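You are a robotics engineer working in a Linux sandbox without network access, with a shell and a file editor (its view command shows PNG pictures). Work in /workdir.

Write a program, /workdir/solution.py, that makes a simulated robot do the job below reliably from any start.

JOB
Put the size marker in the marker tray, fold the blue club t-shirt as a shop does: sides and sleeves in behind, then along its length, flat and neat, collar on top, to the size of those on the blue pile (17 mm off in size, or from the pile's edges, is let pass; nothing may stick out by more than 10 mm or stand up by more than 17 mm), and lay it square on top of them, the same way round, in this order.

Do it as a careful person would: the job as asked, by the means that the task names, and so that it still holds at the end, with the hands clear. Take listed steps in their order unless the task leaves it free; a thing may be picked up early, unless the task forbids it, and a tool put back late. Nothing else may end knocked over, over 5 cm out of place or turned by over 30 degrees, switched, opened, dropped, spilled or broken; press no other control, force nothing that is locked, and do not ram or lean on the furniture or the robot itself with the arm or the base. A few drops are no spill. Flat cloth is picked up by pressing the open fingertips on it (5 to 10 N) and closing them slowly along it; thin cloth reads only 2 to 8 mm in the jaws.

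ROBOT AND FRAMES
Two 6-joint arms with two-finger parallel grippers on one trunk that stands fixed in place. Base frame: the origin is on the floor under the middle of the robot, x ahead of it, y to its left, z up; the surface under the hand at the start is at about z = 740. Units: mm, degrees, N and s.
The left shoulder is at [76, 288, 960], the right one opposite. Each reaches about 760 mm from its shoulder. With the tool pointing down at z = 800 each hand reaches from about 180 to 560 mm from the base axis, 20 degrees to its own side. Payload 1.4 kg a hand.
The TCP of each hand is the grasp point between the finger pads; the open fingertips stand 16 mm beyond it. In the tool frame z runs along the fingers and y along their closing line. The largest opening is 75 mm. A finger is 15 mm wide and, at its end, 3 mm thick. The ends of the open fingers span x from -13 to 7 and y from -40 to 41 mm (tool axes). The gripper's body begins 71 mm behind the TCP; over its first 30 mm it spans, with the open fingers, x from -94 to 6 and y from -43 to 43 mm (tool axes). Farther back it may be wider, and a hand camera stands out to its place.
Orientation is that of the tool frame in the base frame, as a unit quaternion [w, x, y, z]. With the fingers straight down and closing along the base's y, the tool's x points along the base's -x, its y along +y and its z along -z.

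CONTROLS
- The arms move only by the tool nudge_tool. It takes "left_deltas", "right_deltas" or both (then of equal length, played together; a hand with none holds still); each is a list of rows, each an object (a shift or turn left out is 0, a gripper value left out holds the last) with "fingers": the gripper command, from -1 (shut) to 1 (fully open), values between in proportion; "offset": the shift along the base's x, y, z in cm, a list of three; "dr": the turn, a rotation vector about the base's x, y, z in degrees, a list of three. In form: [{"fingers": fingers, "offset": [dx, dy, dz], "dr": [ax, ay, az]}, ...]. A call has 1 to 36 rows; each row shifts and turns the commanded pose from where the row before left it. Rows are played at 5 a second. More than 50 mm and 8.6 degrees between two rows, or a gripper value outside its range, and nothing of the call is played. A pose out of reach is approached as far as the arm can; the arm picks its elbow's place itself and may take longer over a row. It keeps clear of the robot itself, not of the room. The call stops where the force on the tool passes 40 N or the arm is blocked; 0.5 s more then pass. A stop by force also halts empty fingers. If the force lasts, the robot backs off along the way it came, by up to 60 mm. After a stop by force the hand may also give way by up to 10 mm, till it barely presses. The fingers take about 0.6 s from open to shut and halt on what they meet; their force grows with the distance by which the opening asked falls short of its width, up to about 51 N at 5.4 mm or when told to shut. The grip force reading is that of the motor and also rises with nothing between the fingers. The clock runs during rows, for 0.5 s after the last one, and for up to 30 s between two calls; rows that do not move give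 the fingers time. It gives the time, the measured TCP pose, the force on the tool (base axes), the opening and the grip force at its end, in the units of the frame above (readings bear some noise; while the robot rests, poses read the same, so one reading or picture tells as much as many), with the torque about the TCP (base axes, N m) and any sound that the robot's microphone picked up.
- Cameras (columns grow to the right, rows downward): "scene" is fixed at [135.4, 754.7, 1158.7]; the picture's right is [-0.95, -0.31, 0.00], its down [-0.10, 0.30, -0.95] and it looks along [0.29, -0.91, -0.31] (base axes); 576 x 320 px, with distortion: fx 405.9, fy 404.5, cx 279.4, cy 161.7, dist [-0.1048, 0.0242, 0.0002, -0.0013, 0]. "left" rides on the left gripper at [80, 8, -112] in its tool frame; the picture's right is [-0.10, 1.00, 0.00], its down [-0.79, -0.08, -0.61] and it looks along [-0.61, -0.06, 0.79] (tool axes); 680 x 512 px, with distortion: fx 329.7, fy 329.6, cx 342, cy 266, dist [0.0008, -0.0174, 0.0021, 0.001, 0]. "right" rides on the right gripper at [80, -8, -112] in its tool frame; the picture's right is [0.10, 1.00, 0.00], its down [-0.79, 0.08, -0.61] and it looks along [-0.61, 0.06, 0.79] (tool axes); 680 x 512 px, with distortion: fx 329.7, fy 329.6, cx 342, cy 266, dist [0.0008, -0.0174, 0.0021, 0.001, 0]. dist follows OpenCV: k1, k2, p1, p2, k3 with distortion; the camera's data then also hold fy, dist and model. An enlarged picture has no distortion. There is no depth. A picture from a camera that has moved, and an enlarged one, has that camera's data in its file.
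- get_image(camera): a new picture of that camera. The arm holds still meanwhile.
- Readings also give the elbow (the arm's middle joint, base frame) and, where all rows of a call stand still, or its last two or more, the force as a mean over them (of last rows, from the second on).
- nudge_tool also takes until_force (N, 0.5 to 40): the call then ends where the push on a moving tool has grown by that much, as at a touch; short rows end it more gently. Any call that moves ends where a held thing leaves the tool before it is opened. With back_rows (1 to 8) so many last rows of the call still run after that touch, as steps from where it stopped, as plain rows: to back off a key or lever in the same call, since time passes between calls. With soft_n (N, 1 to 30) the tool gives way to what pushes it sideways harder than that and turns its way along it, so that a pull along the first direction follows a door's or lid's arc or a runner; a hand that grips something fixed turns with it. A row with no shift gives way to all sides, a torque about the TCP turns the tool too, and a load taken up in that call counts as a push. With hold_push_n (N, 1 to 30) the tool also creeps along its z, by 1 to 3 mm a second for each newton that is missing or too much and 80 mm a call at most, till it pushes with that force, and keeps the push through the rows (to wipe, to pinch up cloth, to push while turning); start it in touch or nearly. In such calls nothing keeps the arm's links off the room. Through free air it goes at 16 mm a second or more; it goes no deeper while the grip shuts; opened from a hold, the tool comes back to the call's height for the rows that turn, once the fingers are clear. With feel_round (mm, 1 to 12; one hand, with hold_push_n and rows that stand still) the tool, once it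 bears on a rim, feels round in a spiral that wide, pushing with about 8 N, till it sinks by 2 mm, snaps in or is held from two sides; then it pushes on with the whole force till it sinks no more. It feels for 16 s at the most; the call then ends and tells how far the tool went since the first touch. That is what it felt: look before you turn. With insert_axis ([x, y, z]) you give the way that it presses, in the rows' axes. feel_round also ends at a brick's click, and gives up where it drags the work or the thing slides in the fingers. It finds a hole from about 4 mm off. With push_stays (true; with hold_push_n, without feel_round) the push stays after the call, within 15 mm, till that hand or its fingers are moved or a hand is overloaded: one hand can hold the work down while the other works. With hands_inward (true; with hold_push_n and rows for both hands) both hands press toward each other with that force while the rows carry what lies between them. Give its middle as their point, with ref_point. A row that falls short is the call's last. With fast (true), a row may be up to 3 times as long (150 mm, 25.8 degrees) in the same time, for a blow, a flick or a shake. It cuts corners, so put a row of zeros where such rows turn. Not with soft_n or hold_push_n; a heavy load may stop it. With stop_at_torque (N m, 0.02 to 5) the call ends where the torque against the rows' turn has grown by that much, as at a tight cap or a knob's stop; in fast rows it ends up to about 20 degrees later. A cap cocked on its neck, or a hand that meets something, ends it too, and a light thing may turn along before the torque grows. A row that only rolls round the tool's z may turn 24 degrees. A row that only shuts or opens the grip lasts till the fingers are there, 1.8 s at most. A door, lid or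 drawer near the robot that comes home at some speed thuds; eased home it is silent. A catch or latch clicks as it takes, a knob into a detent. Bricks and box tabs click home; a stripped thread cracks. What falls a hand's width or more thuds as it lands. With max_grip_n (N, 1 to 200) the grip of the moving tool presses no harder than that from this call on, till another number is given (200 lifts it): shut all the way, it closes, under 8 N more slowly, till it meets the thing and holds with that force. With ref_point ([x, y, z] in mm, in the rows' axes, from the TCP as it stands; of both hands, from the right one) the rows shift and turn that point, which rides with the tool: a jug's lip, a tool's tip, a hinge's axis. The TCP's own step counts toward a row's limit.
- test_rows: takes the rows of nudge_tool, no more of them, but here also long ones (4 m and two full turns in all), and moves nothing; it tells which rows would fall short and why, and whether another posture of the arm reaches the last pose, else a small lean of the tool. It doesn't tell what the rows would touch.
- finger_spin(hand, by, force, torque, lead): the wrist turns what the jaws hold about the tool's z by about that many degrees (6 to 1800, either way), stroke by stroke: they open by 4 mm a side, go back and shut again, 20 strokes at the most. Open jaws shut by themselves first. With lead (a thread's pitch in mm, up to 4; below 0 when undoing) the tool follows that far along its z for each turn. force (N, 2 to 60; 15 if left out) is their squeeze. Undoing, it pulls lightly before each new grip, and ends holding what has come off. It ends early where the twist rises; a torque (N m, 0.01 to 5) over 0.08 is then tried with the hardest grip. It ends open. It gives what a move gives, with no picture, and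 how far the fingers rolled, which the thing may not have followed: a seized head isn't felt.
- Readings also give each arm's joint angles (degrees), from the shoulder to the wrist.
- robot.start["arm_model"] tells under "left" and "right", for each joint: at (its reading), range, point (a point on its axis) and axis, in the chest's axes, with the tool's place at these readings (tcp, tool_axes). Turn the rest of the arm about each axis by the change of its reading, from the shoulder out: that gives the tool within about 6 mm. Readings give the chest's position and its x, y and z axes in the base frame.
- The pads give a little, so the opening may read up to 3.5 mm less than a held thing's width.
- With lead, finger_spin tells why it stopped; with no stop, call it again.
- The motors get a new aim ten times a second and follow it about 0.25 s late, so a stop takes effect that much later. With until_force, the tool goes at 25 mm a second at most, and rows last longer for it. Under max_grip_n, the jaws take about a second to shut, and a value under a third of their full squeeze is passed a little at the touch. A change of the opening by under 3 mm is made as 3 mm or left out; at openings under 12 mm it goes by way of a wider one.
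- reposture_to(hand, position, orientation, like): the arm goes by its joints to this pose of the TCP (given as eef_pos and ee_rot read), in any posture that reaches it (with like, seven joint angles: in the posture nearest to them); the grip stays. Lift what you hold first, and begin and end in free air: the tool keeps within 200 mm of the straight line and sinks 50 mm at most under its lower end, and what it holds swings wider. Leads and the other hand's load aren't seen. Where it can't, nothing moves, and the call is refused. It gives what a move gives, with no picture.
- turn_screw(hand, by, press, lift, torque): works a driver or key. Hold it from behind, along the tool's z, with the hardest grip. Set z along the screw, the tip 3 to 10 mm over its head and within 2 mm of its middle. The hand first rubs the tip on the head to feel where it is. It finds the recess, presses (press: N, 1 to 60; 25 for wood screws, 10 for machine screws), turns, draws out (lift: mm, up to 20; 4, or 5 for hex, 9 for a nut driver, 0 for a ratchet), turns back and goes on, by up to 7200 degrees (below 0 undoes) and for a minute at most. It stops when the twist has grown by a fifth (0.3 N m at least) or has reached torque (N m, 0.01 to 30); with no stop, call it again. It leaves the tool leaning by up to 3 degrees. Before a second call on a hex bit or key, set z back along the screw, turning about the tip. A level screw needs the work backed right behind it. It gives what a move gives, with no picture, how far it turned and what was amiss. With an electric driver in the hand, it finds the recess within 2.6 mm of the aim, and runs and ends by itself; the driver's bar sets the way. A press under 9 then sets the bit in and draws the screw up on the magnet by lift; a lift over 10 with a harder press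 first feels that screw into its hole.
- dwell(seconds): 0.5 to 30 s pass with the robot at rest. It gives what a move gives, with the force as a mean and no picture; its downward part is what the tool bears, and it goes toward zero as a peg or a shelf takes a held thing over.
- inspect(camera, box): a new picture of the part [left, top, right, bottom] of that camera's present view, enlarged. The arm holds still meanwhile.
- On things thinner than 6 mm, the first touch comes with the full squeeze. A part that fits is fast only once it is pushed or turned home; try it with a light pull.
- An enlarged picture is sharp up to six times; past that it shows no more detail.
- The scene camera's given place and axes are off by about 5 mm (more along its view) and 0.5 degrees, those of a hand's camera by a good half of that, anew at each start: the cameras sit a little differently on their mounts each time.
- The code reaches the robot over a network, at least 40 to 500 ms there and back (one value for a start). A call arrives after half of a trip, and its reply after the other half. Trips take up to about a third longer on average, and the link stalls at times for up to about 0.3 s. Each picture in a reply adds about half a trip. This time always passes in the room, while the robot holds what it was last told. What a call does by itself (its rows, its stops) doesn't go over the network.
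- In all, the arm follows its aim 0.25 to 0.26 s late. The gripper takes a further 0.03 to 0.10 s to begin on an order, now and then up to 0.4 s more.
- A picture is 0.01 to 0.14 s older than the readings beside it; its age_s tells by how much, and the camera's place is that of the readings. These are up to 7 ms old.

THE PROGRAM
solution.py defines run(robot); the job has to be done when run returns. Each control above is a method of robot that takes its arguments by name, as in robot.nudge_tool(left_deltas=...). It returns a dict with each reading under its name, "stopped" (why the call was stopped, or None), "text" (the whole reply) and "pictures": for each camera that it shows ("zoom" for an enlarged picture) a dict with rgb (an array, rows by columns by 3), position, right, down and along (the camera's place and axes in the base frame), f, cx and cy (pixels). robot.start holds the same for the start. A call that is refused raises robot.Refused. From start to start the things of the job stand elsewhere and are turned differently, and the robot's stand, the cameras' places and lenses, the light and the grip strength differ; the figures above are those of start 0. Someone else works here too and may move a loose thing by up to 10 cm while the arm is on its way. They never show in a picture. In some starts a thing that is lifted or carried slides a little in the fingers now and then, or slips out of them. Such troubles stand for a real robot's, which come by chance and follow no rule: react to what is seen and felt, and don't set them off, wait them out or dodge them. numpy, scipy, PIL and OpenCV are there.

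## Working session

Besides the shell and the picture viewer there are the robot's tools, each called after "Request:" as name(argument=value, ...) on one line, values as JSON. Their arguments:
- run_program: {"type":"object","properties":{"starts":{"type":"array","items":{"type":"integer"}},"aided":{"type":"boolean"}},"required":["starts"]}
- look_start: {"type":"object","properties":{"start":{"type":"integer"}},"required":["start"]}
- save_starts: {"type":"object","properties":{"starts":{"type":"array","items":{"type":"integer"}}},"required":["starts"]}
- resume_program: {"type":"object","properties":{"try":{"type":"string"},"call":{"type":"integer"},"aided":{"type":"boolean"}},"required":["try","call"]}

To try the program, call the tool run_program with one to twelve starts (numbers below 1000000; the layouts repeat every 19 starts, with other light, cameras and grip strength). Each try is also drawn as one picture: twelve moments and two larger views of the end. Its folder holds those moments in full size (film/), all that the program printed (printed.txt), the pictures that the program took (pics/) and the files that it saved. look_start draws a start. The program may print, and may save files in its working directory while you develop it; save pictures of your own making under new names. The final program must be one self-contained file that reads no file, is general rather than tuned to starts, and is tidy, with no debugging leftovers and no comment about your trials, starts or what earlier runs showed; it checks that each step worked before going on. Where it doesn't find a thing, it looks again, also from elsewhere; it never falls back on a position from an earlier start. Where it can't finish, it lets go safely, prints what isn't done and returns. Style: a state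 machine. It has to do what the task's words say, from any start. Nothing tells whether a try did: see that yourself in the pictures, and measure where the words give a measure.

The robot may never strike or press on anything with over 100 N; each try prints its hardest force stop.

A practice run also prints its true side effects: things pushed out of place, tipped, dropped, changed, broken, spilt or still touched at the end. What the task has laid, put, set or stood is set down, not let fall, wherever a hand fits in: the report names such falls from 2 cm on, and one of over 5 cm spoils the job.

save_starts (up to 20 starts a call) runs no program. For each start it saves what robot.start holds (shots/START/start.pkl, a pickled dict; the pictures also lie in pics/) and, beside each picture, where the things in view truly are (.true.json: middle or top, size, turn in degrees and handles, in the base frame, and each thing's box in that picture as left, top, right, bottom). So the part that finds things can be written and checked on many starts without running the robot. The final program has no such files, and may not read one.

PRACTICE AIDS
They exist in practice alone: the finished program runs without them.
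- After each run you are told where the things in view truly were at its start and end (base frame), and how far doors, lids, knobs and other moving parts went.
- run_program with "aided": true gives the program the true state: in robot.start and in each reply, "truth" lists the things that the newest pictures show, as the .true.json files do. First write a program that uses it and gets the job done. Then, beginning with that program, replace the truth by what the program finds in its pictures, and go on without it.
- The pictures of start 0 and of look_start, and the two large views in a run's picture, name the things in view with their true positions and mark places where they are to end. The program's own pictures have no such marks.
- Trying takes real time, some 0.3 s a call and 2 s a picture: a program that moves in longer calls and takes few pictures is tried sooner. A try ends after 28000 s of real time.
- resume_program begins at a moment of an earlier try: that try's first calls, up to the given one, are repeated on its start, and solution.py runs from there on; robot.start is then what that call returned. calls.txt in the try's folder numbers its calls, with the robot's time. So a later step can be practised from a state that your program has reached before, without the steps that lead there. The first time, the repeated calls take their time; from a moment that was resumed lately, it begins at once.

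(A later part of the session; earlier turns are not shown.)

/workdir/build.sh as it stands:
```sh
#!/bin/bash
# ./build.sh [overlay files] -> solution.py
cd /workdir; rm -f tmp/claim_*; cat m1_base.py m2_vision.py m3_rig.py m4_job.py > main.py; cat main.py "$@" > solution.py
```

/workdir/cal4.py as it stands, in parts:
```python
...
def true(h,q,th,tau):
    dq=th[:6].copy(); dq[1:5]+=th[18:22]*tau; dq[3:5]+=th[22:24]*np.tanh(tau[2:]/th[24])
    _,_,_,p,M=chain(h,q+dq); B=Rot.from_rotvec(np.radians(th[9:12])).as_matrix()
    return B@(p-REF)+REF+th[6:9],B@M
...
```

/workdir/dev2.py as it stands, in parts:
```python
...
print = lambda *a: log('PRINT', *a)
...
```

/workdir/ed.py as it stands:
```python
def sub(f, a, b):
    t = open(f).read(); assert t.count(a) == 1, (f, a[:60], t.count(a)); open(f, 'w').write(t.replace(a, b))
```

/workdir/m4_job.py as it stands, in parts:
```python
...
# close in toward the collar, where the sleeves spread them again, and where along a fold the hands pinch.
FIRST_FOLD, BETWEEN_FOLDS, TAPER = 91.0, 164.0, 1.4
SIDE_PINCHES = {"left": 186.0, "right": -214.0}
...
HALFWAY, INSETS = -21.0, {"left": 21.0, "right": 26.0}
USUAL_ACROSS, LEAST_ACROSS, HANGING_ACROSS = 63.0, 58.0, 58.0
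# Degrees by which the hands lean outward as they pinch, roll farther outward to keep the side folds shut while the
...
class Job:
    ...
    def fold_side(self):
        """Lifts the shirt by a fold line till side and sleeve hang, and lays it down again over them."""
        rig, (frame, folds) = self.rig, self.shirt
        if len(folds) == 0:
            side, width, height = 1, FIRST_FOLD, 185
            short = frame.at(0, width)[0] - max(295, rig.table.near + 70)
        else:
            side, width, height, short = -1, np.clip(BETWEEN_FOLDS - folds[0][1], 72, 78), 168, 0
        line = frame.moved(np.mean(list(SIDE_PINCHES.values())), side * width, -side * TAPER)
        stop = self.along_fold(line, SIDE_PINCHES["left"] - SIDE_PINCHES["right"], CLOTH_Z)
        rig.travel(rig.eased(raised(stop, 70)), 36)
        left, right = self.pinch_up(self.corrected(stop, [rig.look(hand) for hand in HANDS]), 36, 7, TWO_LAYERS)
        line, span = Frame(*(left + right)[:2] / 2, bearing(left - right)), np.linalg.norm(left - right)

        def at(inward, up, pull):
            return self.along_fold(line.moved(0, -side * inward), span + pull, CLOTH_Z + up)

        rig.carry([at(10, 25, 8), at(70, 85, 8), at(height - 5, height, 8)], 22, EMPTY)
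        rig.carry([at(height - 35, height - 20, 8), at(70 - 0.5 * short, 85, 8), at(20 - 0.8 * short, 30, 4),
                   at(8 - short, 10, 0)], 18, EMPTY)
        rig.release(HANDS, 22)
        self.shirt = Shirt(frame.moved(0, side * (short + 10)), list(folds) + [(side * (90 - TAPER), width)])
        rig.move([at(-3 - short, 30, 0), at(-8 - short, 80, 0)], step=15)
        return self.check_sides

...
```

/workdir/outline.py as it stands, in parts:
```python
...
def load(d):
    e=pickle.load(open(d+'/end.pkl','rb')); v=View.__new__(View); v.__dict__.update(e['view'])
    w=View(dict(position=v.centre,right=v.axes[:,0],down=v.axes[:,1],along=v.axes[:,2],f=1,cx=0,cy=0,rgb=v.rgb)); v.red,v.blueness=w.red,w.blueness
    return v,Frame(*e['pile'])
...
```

```bash
cd /workdir && cp tmp/a.png tmp/a089.png && python3 -W ignore fin.py 089 "274:305,-558,-92 275:344,-259,-85 276:338,-302,-97 277:345,-308,-80 278:335,-298,-106 279:300,-257,-89 280:372,-398,-95 281:320,-325,-87 282:316,-243,-92 283:336,-285,-82 284:346,-286,-78 285:325,-287,-88"
```

```text
 274 looks 4 L   . 105 108 106 105 R   .   .   .   .   . W   .   .   .   .   . far 107
 275 looks 1 L  85  84  86  89  86 R  92  90  91  95  97 W 177 174 177 184 183 far 124
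 276 looks 2 L  85  85  90  92  91 R  86  89  92  94  95 W 171 174 182 186 186 far 117
 277 looks 2 L  80  82  83  87  86 R  91  91  89  87  87 W 171 173 172 174 173 far 105
 278 looks 2 L  88  88  90  93  92 R   .  86  87  86  86 W   . 174 176 179 178 far 128
 279 looks 1 L  83  84  88  91  92 R  86  89  93  99 100 W 169 173 181 190 192 far 106
 280 looks 2 L  75  76  78  79  73 R  93  97 102 104 103 W 168 173 180 183 175 far 115
 281 looks 2 L  77  79  83  89  85 R  88  93  97 100 103 W 165 172 180 190 188 far 109
 282 looks 2 L  87  84  85  86  86 R   .  82  82  84  86 W   . 166 166 170 172 far 127
 283 looks 1 L  88  90  98 103  95 R  85  83  82  83  84 W 173 173 181 186 178 far 106
 284 looks 1 L  84  87  89  88  83 R  85  89  91  93   . W 169 176 180 181   . far 106
 285 looks 2 L  84  84  88  94  94 R  93  93  97 102 104 W 176 177 185 195 198 far 128
```

View /workdir/tmp/a.png

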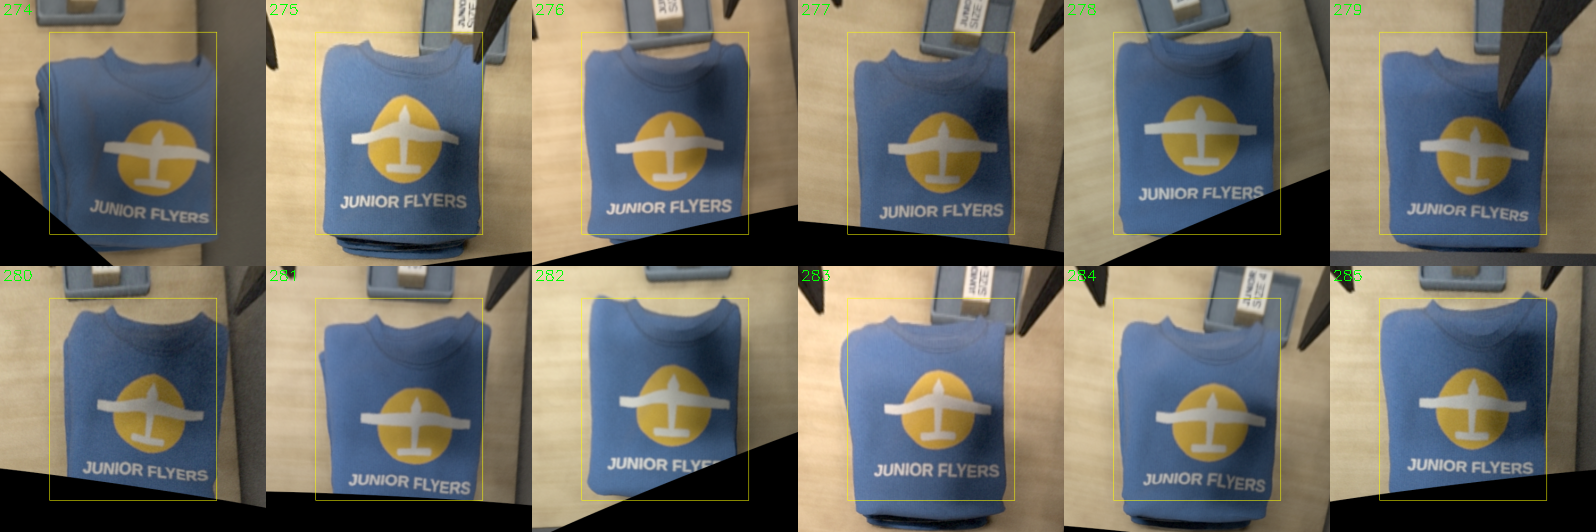

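View /workdir/runs/089_start274/film.png

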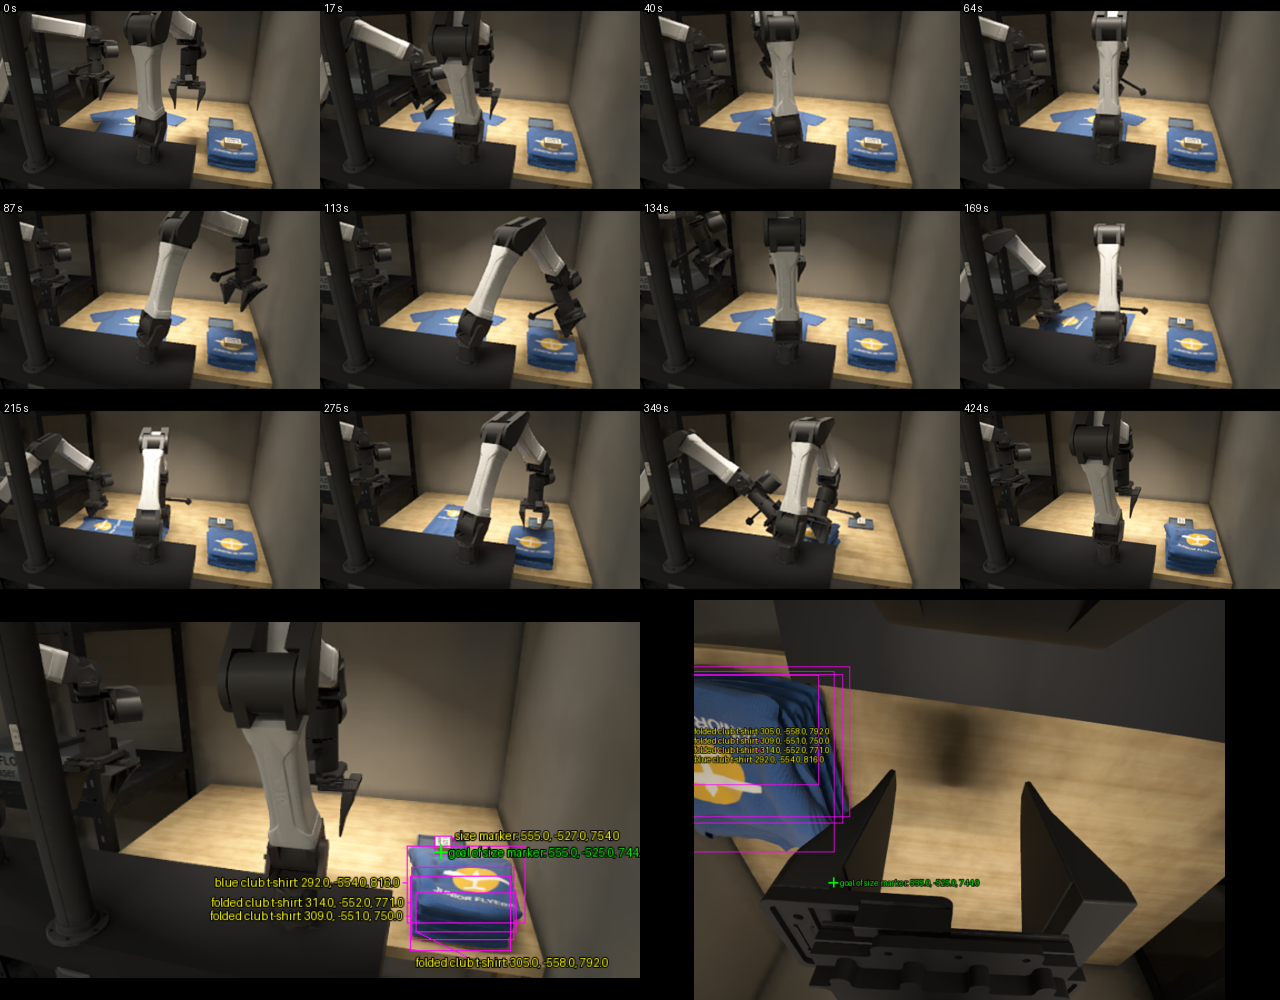

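View /workdir/tmp/a089.png

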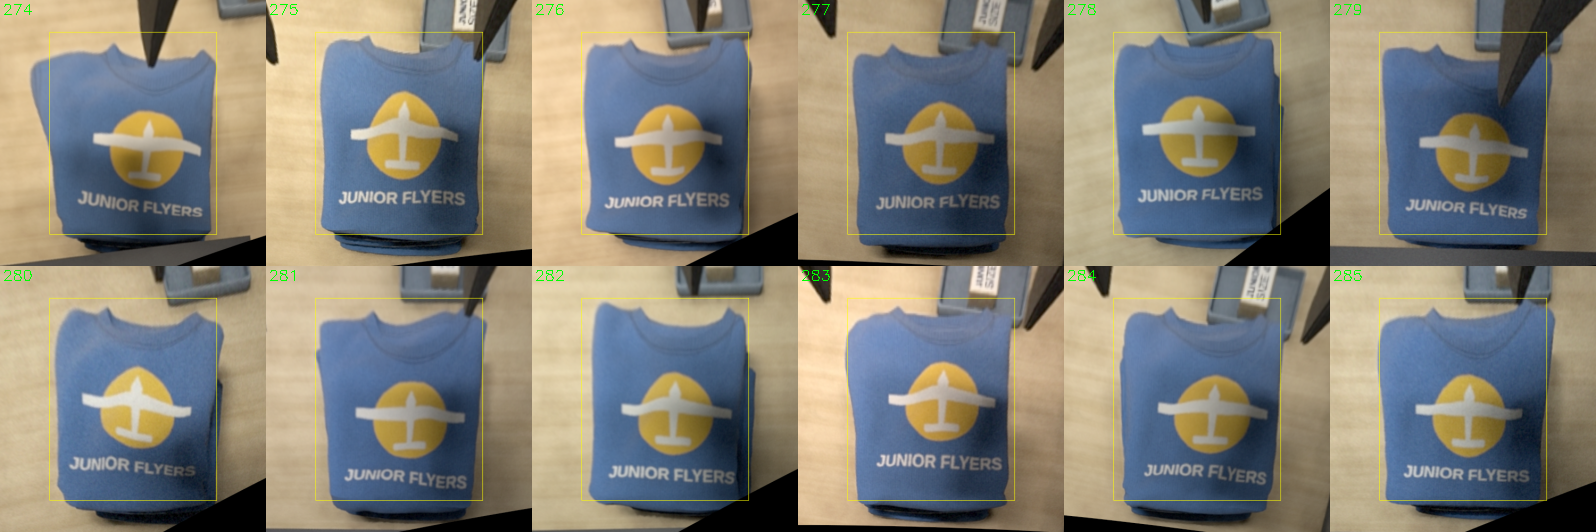

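```bash
cd /workdir && ls runs/089_start274 runs/089_start274/film; ls *.py; cat res2.py | head -30
```

```text
runs/089_start274:
calls.txt
film
film.png
pics
printed.txt
solution.py

runs/089_start274/film:
00_0s.png
01_17s.png
02_40s.png
03_64s.png
04_87s.png
05_113s.png
06_134s.png
07_169s.png
08_215s.png
09_275s.png
10_349s.png
11_424s.png
cal1.py
cal2.py
cal3.py
cal4.py
cal5.py
core.py
crop.py
dev.py
dev2.py
devkit.py
dry.py
dry_patch.py
e1.py
e10.py
e11.py
e12.py
e13.py
e14.py
e15.py
e16.py
e17.py
e18.py
e19.py
e2.py
e20.py
e21.py
e22.py
e23.py
e24.py
e25.py
e26.py
e27.py
e28.py
e29.py
e3.py
e30.py
e31.py
e32.py
e33.py
e34.py
e35.py
e4.py
e5.py
e6.py
e7.py
e8.py
e9.py
ed.py
fake.py
fin.py
flare.py
flare2.py
kin.py
lib0.py
m1_base.py
m2_vision.py
m3_rig.py
m4_job.py
main.py
meas.py
multi.py
ops1.py
ops10.py
ops11.py
ops2.py
ops3.py
ops4.py
ops5.py
ops6.py
ops7.py
ops8.py
ops9.py
outline.py
part2.py
prep.py
res.py
res2.py
sheet.py
sm.py
solution.py
strips.py
t1.py
t10.py
t11.py
t12.py
t13.py
t14.py
t15.py
t2.py
t20.py
t21.py
t22.py
t23.py
t24.py
t25.py
t26.py
t27.py
t28.py
t29.py
t3.py
t30.py
t31.py
t32.py
t33.py
t34.py
t35.py
t36.py
t37.py
t38.py
t39.py
t4.py
t40.py
t41.py
t42.py
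t43.py
t44.py
t45.py
t5.py
t6.py
t7.py
t8.py
t9.py
tips.py
v1.py
v2.py
v3.py
v4.py
v5.py
v6.py
vis.py
wsheet.py
# res2.py run [starts]: top view and side view of each laid shirt -> tmp/a.png
import sys,glob,re,cv2,numpy as np
run=sys.argv[1]; T=[]
ds=[d for d in glob.glob(f'runs/{run}_start*') if glob.glob(d+'/v6.png') and (len(sys.argv)<3 or d.split('start')[1] in sys.argv[2].split(','))]
kind=lambda d:(re.findall(r'KIND (.*)',open(d+'/log.txt').read()) or [''])[0]
for d in sorted(ds,key=lambda d:(kind(d),int(d.split('start')[1]))):
    a=cv2.imread(d+'/v6.png')[50:516,60:506]; b=cv2.imread(d+'/s6.png'); W=320 if len(ds)>6 or len(ds)==5 else 400
    if len(ds) in (11,12): W=266
    a=cv2.resize(a,(W,int(W*a.shape[0]/a.shape[1])),interpolation=cv2.INTER_AREA); b=cv2.resize(b,(W,int(W*.47)),interpolation=cv2.INTER_AREA)
    cv2.putText(a,d.split('start')[1]+' '+kind(d),(2,12),0,.42,(0,255,0),1); T.append(np.vstack([a,b]))
n=1600//W; T+=[T[0]*0]*(-len(T)%n)
cv2.imwrite('tmp/a.png',np.vstack([np.hstack(T[i:i+n]) for i in range(0,len(T),n)]))
```

```bash
cd /workdir && ls runs/088_start400; tail -c 1800 runs/088_start400/log.txt; echo; python3 - <<'E'
import json,glob
f=sorted(glob.glob('/workdir/shots/3/pics/*.true.json'))[0]
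print(json.dumps(json.load(open(f)))[:2500])
E
cat dev2.py | head -80
```

```text
calls.txt
end.pkl
film
film.png
log.txt
pics
printed.txt
s6.png
solution.py
v1.png
v2.png
v3.png
v4.png
v5.png
v6.png
 F[2, 0, 1] w25.6
150 [withdraw] t=300.0 rt=10  | l [235, -200, 908] F[0, -1, -1] w26.4 | r [267, -333, 913] F[-1, 0, -1] w25.6
TIPS laid own [69, 8, 68, -17, 29, 56, 60, -2] neck [98, -34] z [815, 815, 822, 816] top 839.0 corners [93, -102, 94, 84, -111, 83, -120, -84]
152 [check_laid/park/travel] t=304.6 rt=3  | l [183, 302, 931] F[-2, 0, -1] w74.6
153 [check_laid/look_from/travel] t=309.6 rt=4  | r [230, -262, 1020] F[-1, 0, 1] w75.0
OVERHANG 5 0.64
BULGE [ 48.  -98.6]
156 [park/travel] t=313.2 rt=2  | r [186, -299, 931] F[-1, 0, 1] w75.0
157 [look_from/travel] t=318.0 rt=4  | l [293, -27, 847] F[-1, 1, 2] w74.6
161 [park/travel] t=324.0 rt=3  | l [186, 296, 931] F[-2, -1, -2] w74.6
TIPS end own [68, 8, 68, -17, 27, 56, 60, -2] neck [98, -33] z [815, 815, 822, 816] top 839.0 corners [94, -101, 92, 85, -113, 80, -119, -87]
PILES end [1, 1, -1] [7, 8, 0] [2, 2, -2] from home [-8, 27]
164 [return_pile/push/travel] t=328.8 rt=3  | r [311, -121, 881] F[-1, -2, 0] w75.0
165 [return_pile/push] t=330.2 rt=1  | r [309, -120, 777] F[0, -1, 1] w75.0
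166 [return_pile/push] t=331.4 rt=1  | r [313, -116, 749] F[-1, 0, 2] w75.0
167 [return_pile/push] t=334.4 rt=21  | r [316, -181, 747] F[1, 1, 0] w75.0
168 [return_pile/push] t=336.7 rt=3  | r [311, -158, 879] F[1, 0, -1] w75.0
169 [check_pile/look_from/travel] t=341.3 rt=3  | r [278, -280, 1011] F[-1, 0, -2] w75.0
SEEK pile [ 348.6 -286.6   11.1] [ 1.9 -6.1 -2.5] wall 169
PILES seen [5, -7, 0] [12, -1, 1] [7, 0, -1] from home [-1, -11]
172 [return_pile/park/travel] t=344.8 rt=1  | r [185, -300, 932] F[1, 0, 1] w75.0
TIPS last own [69, 7, 68, -17, 28, 55, 60, -3] neck [98, -35] z [815, 815, 822, 816] top 839.0 corners [109, -88, 93, 84, -119, 75, -120, -86]
PILES last [-1, 6, 3] [6, 13, 4] [1, 14, 2] from home [-1, -11]
PRINT Done.

{"time_s": 0.0, "things": [{"name": "size marker", "centre": [292.0, -254.0, 812.0], "size": [60.0, 38.0, 20.0], "yaw": -92.0, "tilt": 0, "foot_top_z": [802.0, 822.0], "box": [-10, 145, 87, 196]}, {"name": "tray", "top": [555.0, -325.0, 744.0], "size": [112.0, 82.0], "yaw": -90.0}, {"name": "blue club t-shirt", "centre": [484.0, 123.0, 742.0], "corners": [[629.0, 359.0, 743.0], [275.0, 318.0, 742.0], [234.0, -13.0, 742.0], [566.0, -141.0, 743.0]], "top_z": 748.0, "own_corners": [[275.0, 318.0, 742.0], [234.0, -13.0, 742.0], [566.0, -141.0, 743.0], [629.0, 359.0, 743.0]], "lies_open": 1.0, "neck": [685.0, 98.0, 742.0], "box": [258, 60, 660, 362]}, {"name": "folded club t-shirt", "centre": [337.0, -256.0, 792.0], "size": [189.0, 229.0, 21.0], "yaw": -92.0, "tilt": 0, "foot_top_z": [782.0, 802.0], "box": [-32, 79, 191, 281]}, {"name": "folded club t-shirt", "centre": [343.0, -252.0, 771.0], "size": [189.0, 229.0, 21.0], "yaw": -90.0, "tilt": 0, "foot_top_z": [758.0, 783.0], "box": [-12, 75, 202, 262]}, {"name": "folded club t-shirt", "centre": [337.0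, -260.0, 750.0], "size": [189.0, 229.0, 21.0], "yaw": -93.0, "tilt": 0, "foot_top_z": [738.0, 762.0], "box": [-32, 64, 201, 247]}, {"name": "marker tray", "centre": [555.0, -325.0, 748.0], "size": [120.0, 90.0, 16.0], "yaw": -90.0, "tilt": 0, "foot_top_z": [740.0, 756.0], "box": [82, 290, 171, 337]}]}


# ---------------------------------------------------------------- dev only
import time, pickle, os, sys, json, traceback
np.set_printoptions(precision=1, suppress=True, linewidth=200)
_log = open('log.txt', 'a')
def log(*a): _log.write(' '.join(str(x) for x in a)+'\n'); _log.flush()
print = lambda *a: log('PRINT', *a)
def I(x): return np.round(np.array(x, float)).astype(int).tolist()
def shirt_truth(sh):
    c = np.array(sh['own_corners'])[:, :2]; v = (c[0]-c[1])+(c[3]-c[2]); return Frame(*c.mean(0), bearing(v)-90).moved(226-173.5)
def stack():
    f, out = sys._getframe(2), []
    while f:
        if f.f_code.co_name not in ('play', 'move', 'run', 'f', 'g', '<lambda>', '<listcomp>', '<dictcomp>', '<module>') and isinstance(f.f_locals.get('self'), (Job, Rig)): out.append(f.f_code.co_name)
        f = f.f_back
    return '/'.join(out[::-1][:1]+out[::-1][1:][-2:])
class Spy:
    def __init__(s, r): s.r = r; s.start = r.start; s.Refused = r.Refused; s.n = 0; s.seen = {}; s.piles = []; s.note(r.start); s.first = dict(s.seen)
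    def note(s, r):
        for o in r.get('truth') or []: s.seen[o['name']] = o
        P = [o for o in r.get('truth') or [] if o['name'] == 'folded club t-shirt']
        if len(P) >= 3: s.piles = sorted(P, key=lambda o: -o['centre'][2])
    def __getattr__(s, k):
        def f(**kw):
            t = time.time(); r = getattr(s.r, k)(**kw); s.n += 1; s.note(r)
            if k == 'nudge_tool':
                rig = s.job.rig; msg = f"{s.n} [{stack()}] t={r['time_s']} rt={time.time()-t:.0f} {'STOP '+r['stopped'][:70] if r['stopped'] else ''}"; old = rig.state; rig.state = r
                for h in HANDS:
                    if h+'_deltas' in kw: msg += f" | {h[0]} {I(rig.pose(h).tip)} F{I(r[h+'_ft_force'])} w{r[h+'_gripper_width']}"
                rig.state = old; log(msg)
                for l in r['text'].split('\n'):
                    if not (l.startswith(('left_', 'right_', 'chest', 'time_s', 'stopped in')) or 'allow a turn' in l or 'so far' in l): log('     !', l[:170])
            return r
        return f
def variant():
    for k in range(100):
        try: os.close(os.open('/workdir/tmp/claim_%d' % k, os.O_CREAT | os.O_EXCL)); return k
        except FileExistsError: pass
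def after(cls, name):
    def deco(hook):
        f = getattr(cls, name)
        def g(self, *a, **k):
            r = f(self, *a, **k)
            try: hook(self, r, *a, **k)
            except Exception: log('HOOK', name, traceback.format_exc()[-400:])
            return r
        g.__name__ = name; setattr(cls, name, g)
    return deco
def fresh(J): J.robot.get_image(camera='scene'); return J.robot.seen.get('blue club t-shirt')
def frame_of(J, o): return Frame(*J.mine(o['centre']), o['yaw']+90+J.dyaw)
def picture(views, F, R, z, s=.6, R2=None):
    P = F.world(np.stack(np.meshgrid(np.arange(R, -R, -s), np.arange(R2 or R, -(R2 or R), -s), indexing='ij'), -1)); G = np.dstack([P, np.full(P.shape[:2], z)]); out = np.zeros(G.shape, np.float32); W = np.zeros(G.shape[:2], np.float32)+1e-9
    for v in views:
        px = v.project(G).astype(np.float32); d = v.centre-G; w = (d[..., 2]/np.linalg.norm(d, axis=2))**12*cv2.remap(cv2.erode(v.clear, np.ones((3, 3)), borderValue=0).astype(np.float32), px[..., 0], px[..., 1], cv2.INTER_LINEAR)
        out += cv2.remap(v.rgb, px[..., 0], px[..., 1], cv2.INTER_LINEAR)*w[..., None]; W += w
    return np.ascontiguousarray((255*(out/W[..., None]/255)**.7).astype(np.uint8)[..., ::-1])
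def zoom(J, p, name, half=60):
    if not hasattr(J, 'sv'): J.sv = View(J.robot.start['pictures']['scene'])
    u = J.sv.project(np.array([p]))[0]; x, y = np.clip(u[0], half, 576-half), np.clip(u[1], half*.56, 320-half*.56)
    im = J.robot.inspect(camera='scene', box=[int(x-half), int(y-half*.55), int(x+half), int(y+half*.55)])['pictures']['zoom']['rgb']
    cv2.imwrite(name+'.png', (255*(np.asarray(im)/255.)**.7).astype(np.uint8)[..., ::-1])
def tips(J, F, tag):
    o = fresh(J)
    if o: log('TIPS', tag, 'own', I(F.local(J.mine(np.array(o['own_corners']))).ravel()), 'neck', I(F.local(J.mine(o['neck']))), 'z', I(np.array(o['own_corners'])[:, 2]), 'top', o['top_z'], 'corners', I(F.local(J.mine(np.array(o['corners']))).ravel()))
def piles(J, tag):
    if J.robot.piles: log('PILES', tag, *[I(np.r_[J.pile.local(J.mine(o['centre'])), o['yaw']+90+J.dyaw-J.pile.yaw]) for o in J.robot.piles], 'from home', I(np.array(J.robot.piles[0]['centre'][:2])-J.robot.first['folded club t-shirt']['centre'][:2]))
@after(Job, 'survey')
def _(J, r):
    S = J.shirt.frame; o = J.robot.first.get('blue club t-shirt'); log('SURVEY', np.array(S), np.array(J.rig.table), 'misfit', J.rig.misfits, *[J.rig.arms[h].errors for h in HANDS])
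    if o: T = shirt_truth(o); J.mine = lambda p: S.world(T.local(np.array(p, float))); J.dyaw = S.yaw-T.yaw; log('  off', np.array(S)-T)
@after(Rig, 'calibrate')
def _(rig, r, *a): rig.misfits = r[1]
@after(Rig, 'look_from')
def _(rig, r, *a): rig.last = r
@after(Job, 'seek')
def _(J, r, name, *a):
    o = J.robot.piles[0] if name == 'pile' and J.robot.piles else J.robot.seen.get({'tray': 'marker tray'}.get(name, name))
    log('SEEK', name, np.array(r[0]), o and np.array(r[0][:3])-frame_of(J, o), 'wall', round(r[0][1]-J.rig.table.right))
    if name == 'pile' and J.pile: piles(J, 'seen')
```

```bash
cd /workdir && for d in runs/088_start4*; do echo -n "${d##*start} "; grep "TIPS last\|TIPS end" $d/log.txt | tail -1 | sed 's/TIPS //; s/own.*neck/neck/; s/z \[.*\] top/top/' | tr '\n' ' '; grep "PILES last\|PILES end" $d/log.txt | tail -1; done; python3 -W ignore meas.py 088 | cut -c1-90
```

```text
400 last neck [98, -35] top 839.0 corners [109, -88, 93, 84, -119, 75, -120, -86] PILES last [-1, 6, 3] [6, 13, 4] [1, 14, 2] from home [-1, -11]
401 last neck [111, -13] top 836.0 corners [90, 104, -113, 80, -110, -88, 108, -91] PILES last [-5, 5, -1] [0, 5, 0] [-5, 2, -2] from home [4, 0]
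402 last neck [108, -10] top 840.0 corners [83, 106, -119, 74, -117, -81, 103, -88] PILES last [-2, -2, -4] [4, 7, 0] [-2, -1, -2] from home [1, -1]
403 last neck [98, -5] top 836.0 corners [102, -82, 79, 99, -125, 71, -115, -80] PILES last [0, -3, -4] [7, 8, 0] [2, 0, -3] from home [-2, -3]
404 last neck [100, -23] top 839.0 corners [97, -98, 87, 81, -121, 79, -115, -93] PILES last [1, 7, 0] [7, 12, 1] [0, 13, 0] from home [17, -6]
405 last neck [108, -11] top 838.0 corners [94, 87, -111, 81, -114, -91, 109, -89] PILES last [-1, 3, -1] [5, 0, 0] [-1, 0, -1] from home [12, 3]
406 last neck [99, -19] top 840.0 corners [98, 75, -111, 83, -111, -86, 100, -89] PILES last [-1, -1, 0] [5, 2, 1] [-1, -7, -1] from home [1, 6]
407 last neck [104, -15] top 838.0 corners [95, -100, 92, 92, -115, 79, -110, -95] PILES last [6, 10, -1] [14, 13, 0] [10, 13, -1] from home [-13, 12]
408 last neck [102, -10] top 837.0 corners [103, -84, 91, 97, -110, 84, -106, -83] PILES last [-1, 2, 0] [6, 10, 1] [1, 3, -2] from home [-1, -1]
409 last neck [104, -8] top 837.0 corners [93, 92, -121, 80, -112, -81, 103, -85] PILES last [2, -1, 0] [8, -3, 1] [2, -5, -2] from home [-6, 1]
410 last neck [106, -10] top 840.0 corners [107, -87, 98, 87, -117, 78, -117, -86] PILES last [0, 4, -1] [9, 12, 0] [4, 12, -2] from home [-4, -12]
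411 last neck [99, -11] top 837.0 corners [85, 96, -114, 84, -108, -84, 100, -85] PILES last [3, -3, 0] [8, -1, 4] [2, 0, 2] from home [-12, -6]
 400 L  84  81  83  84  84 R  85  88  92  97   . W 169 169 175 181   . far 117 | 
 401 L  87  89  93  99  98 R  92  94  97  97  98 W 179 183 190 196 195 far 121 | 
 402 L  90  93  99 103  96 R  83  84  86  89  90 W 173 176 185 193 186 far 124 | 
 403 L  85  93 100 109  97 R  84  83  85  87   . W 169 176 185 195   . far 114 | 
 404 L  84  83  84  83  79 R  94  93  93  96  98 W 178 176 177 179 177 far 114 | 
 405 L  91  91  92  95  90 R  94  96 100  93  92 W 185 187 192 189 182 far 117 | 
 406 L  87  85  84  83  81 R  88  88  93  93  95 W 175 174 177 176 176 far 120 | 
 407 L  87  87  92  97  93 R  91  92  93  95   . W 178 180 185 193   . far 115 | 
 408 L  89  91  94  99  99 R  84  84  87  88  88 W 173 175 181 187 187 far 131 | 
 409 L  89  89  93  97  94 R  85  86  89  89  89 W 174 175 182 186 183 far 118 | 
 410 L  84  82  84  89  86 R  85  85  86  87  89 W 170 167 170 176 175 far 116 | 
 411 L  93  97 100 106 101 R  89  90  94  90  83 W 181 187 194 196 184 far 120 | 
```

```bash
cd /workdir && python3 - <<'E'
from ed import sub
sub('m4_job.py', "FIRST_FOLD, BETWEEN_FOLDS, TAPER = 91.0, 164.0, 1.4", "FIRST_FOLD, BETWEEN_FOLDS, TAPER = 92.0, 167.0, 1.4")
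sub('m4_job.py', "np.clip(BETWEEN_FOLDS - folds[0][1], 72, 78)", "np.clip(BETWEEN_FOLDS - folds[0][1], 74, 80)")
sub('m4_job.py', "USUAL_ACROSS, LEAST_ACROSS, HANGING_ACROSS = 63.0, 58.0, 58.0", "USUAL_ACROSS, LEAST_ACROSS, HANGING_ACROSS = 64.0, 59.0, 59.0")
E
./build.sh && cp solution.py keep/solution_090.py; grep -h "FOLDS\|folds" runs/088_start40[0-5]/log.txt | head -20; cat dry.py | head -20
```

```text
# kinematic dry run of main.py on the 19 layouts with the finders replaced by truth: typos and clearances per state
import sys, os, pickle, json, time, numpy as np
exec(open('/workdir/main.py').read())
np.set_printoptions(precision=0, suppress=True, linewidth=200)
TRAYS=[(555,-275),(555,-275),(505,-275),(555,-325),(605,-375),(505,-275),(505,-275),(555,-325),(555,-525),(555,-325),(555,-325),(555,-325),(555,-325),(505,-325),(605,-375),(555,-325),(555,-275),(555,-325),(555,-325)]
def shirt_truth(sh):
    c=np.array(sh['own_corners'])[:,:2]; v=(c[0]-c[1])+(c[3]-c[2]); return Frame(*c.mean(0),bearing(v)-90).moved(226-173.5)
class Fake:
    class Refused(Exception): pass
    def __init__(s, i):
        s.start = pickle.load(open(f'/workdir/shots/{i}/start.pkl', 'rb')); s.st = {k: v for k, v in s.start.items() if k != 'pictures'}; s.st['text'] = ''; s.st['stopped'] = None
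        T = [o for c in ['scene', 'left', 'right'] for o in json.load(open(f'/workdir/shots/{i}/pics/000_{c}.true.json'))['things']]
        fr = lambda n: (lambda o: Frame(*o['centre'][:2], o['yaw']+90))(max([o for o in T if o['name']==n], key=lambda o: o['centre'][2]))
        s.pile, s.marker, s.tray = fr('folded club t-shirt'), fr('size marker'), Frame(*TRAYS[i], 0); s.shirt = shirt_truth([o for o in T if o['name']=='blue club t-shirt'][0])
        x, y = TRAYS[i]; s.table = Table(x-380, x+320, y-175, y+775); s.worst = {}; s.rows = 0; s.calls = 0; s.probe = Rig(s); s.probe.table = s.table; s.probe.state = s.st
    def nudge_tool(s, **kw):
        hs = [h for h in HANDS if h+'_deltas' in kw]; n = len(kw[hs[0]+'_deltas']); assert 1 <= n <= 36 and all(len(kw[h+'_deltas']) == n for h in hs); s.rows += n; s.calls += 1
        for k in range(n):
            for h in hs:
                r = kw[h+'_deltas'][k]; assert np.linalg.norm(r.get('offset', [0])) <= 5 and np.linalg.norm(r.get('dr', [0])) <= 8.6
```

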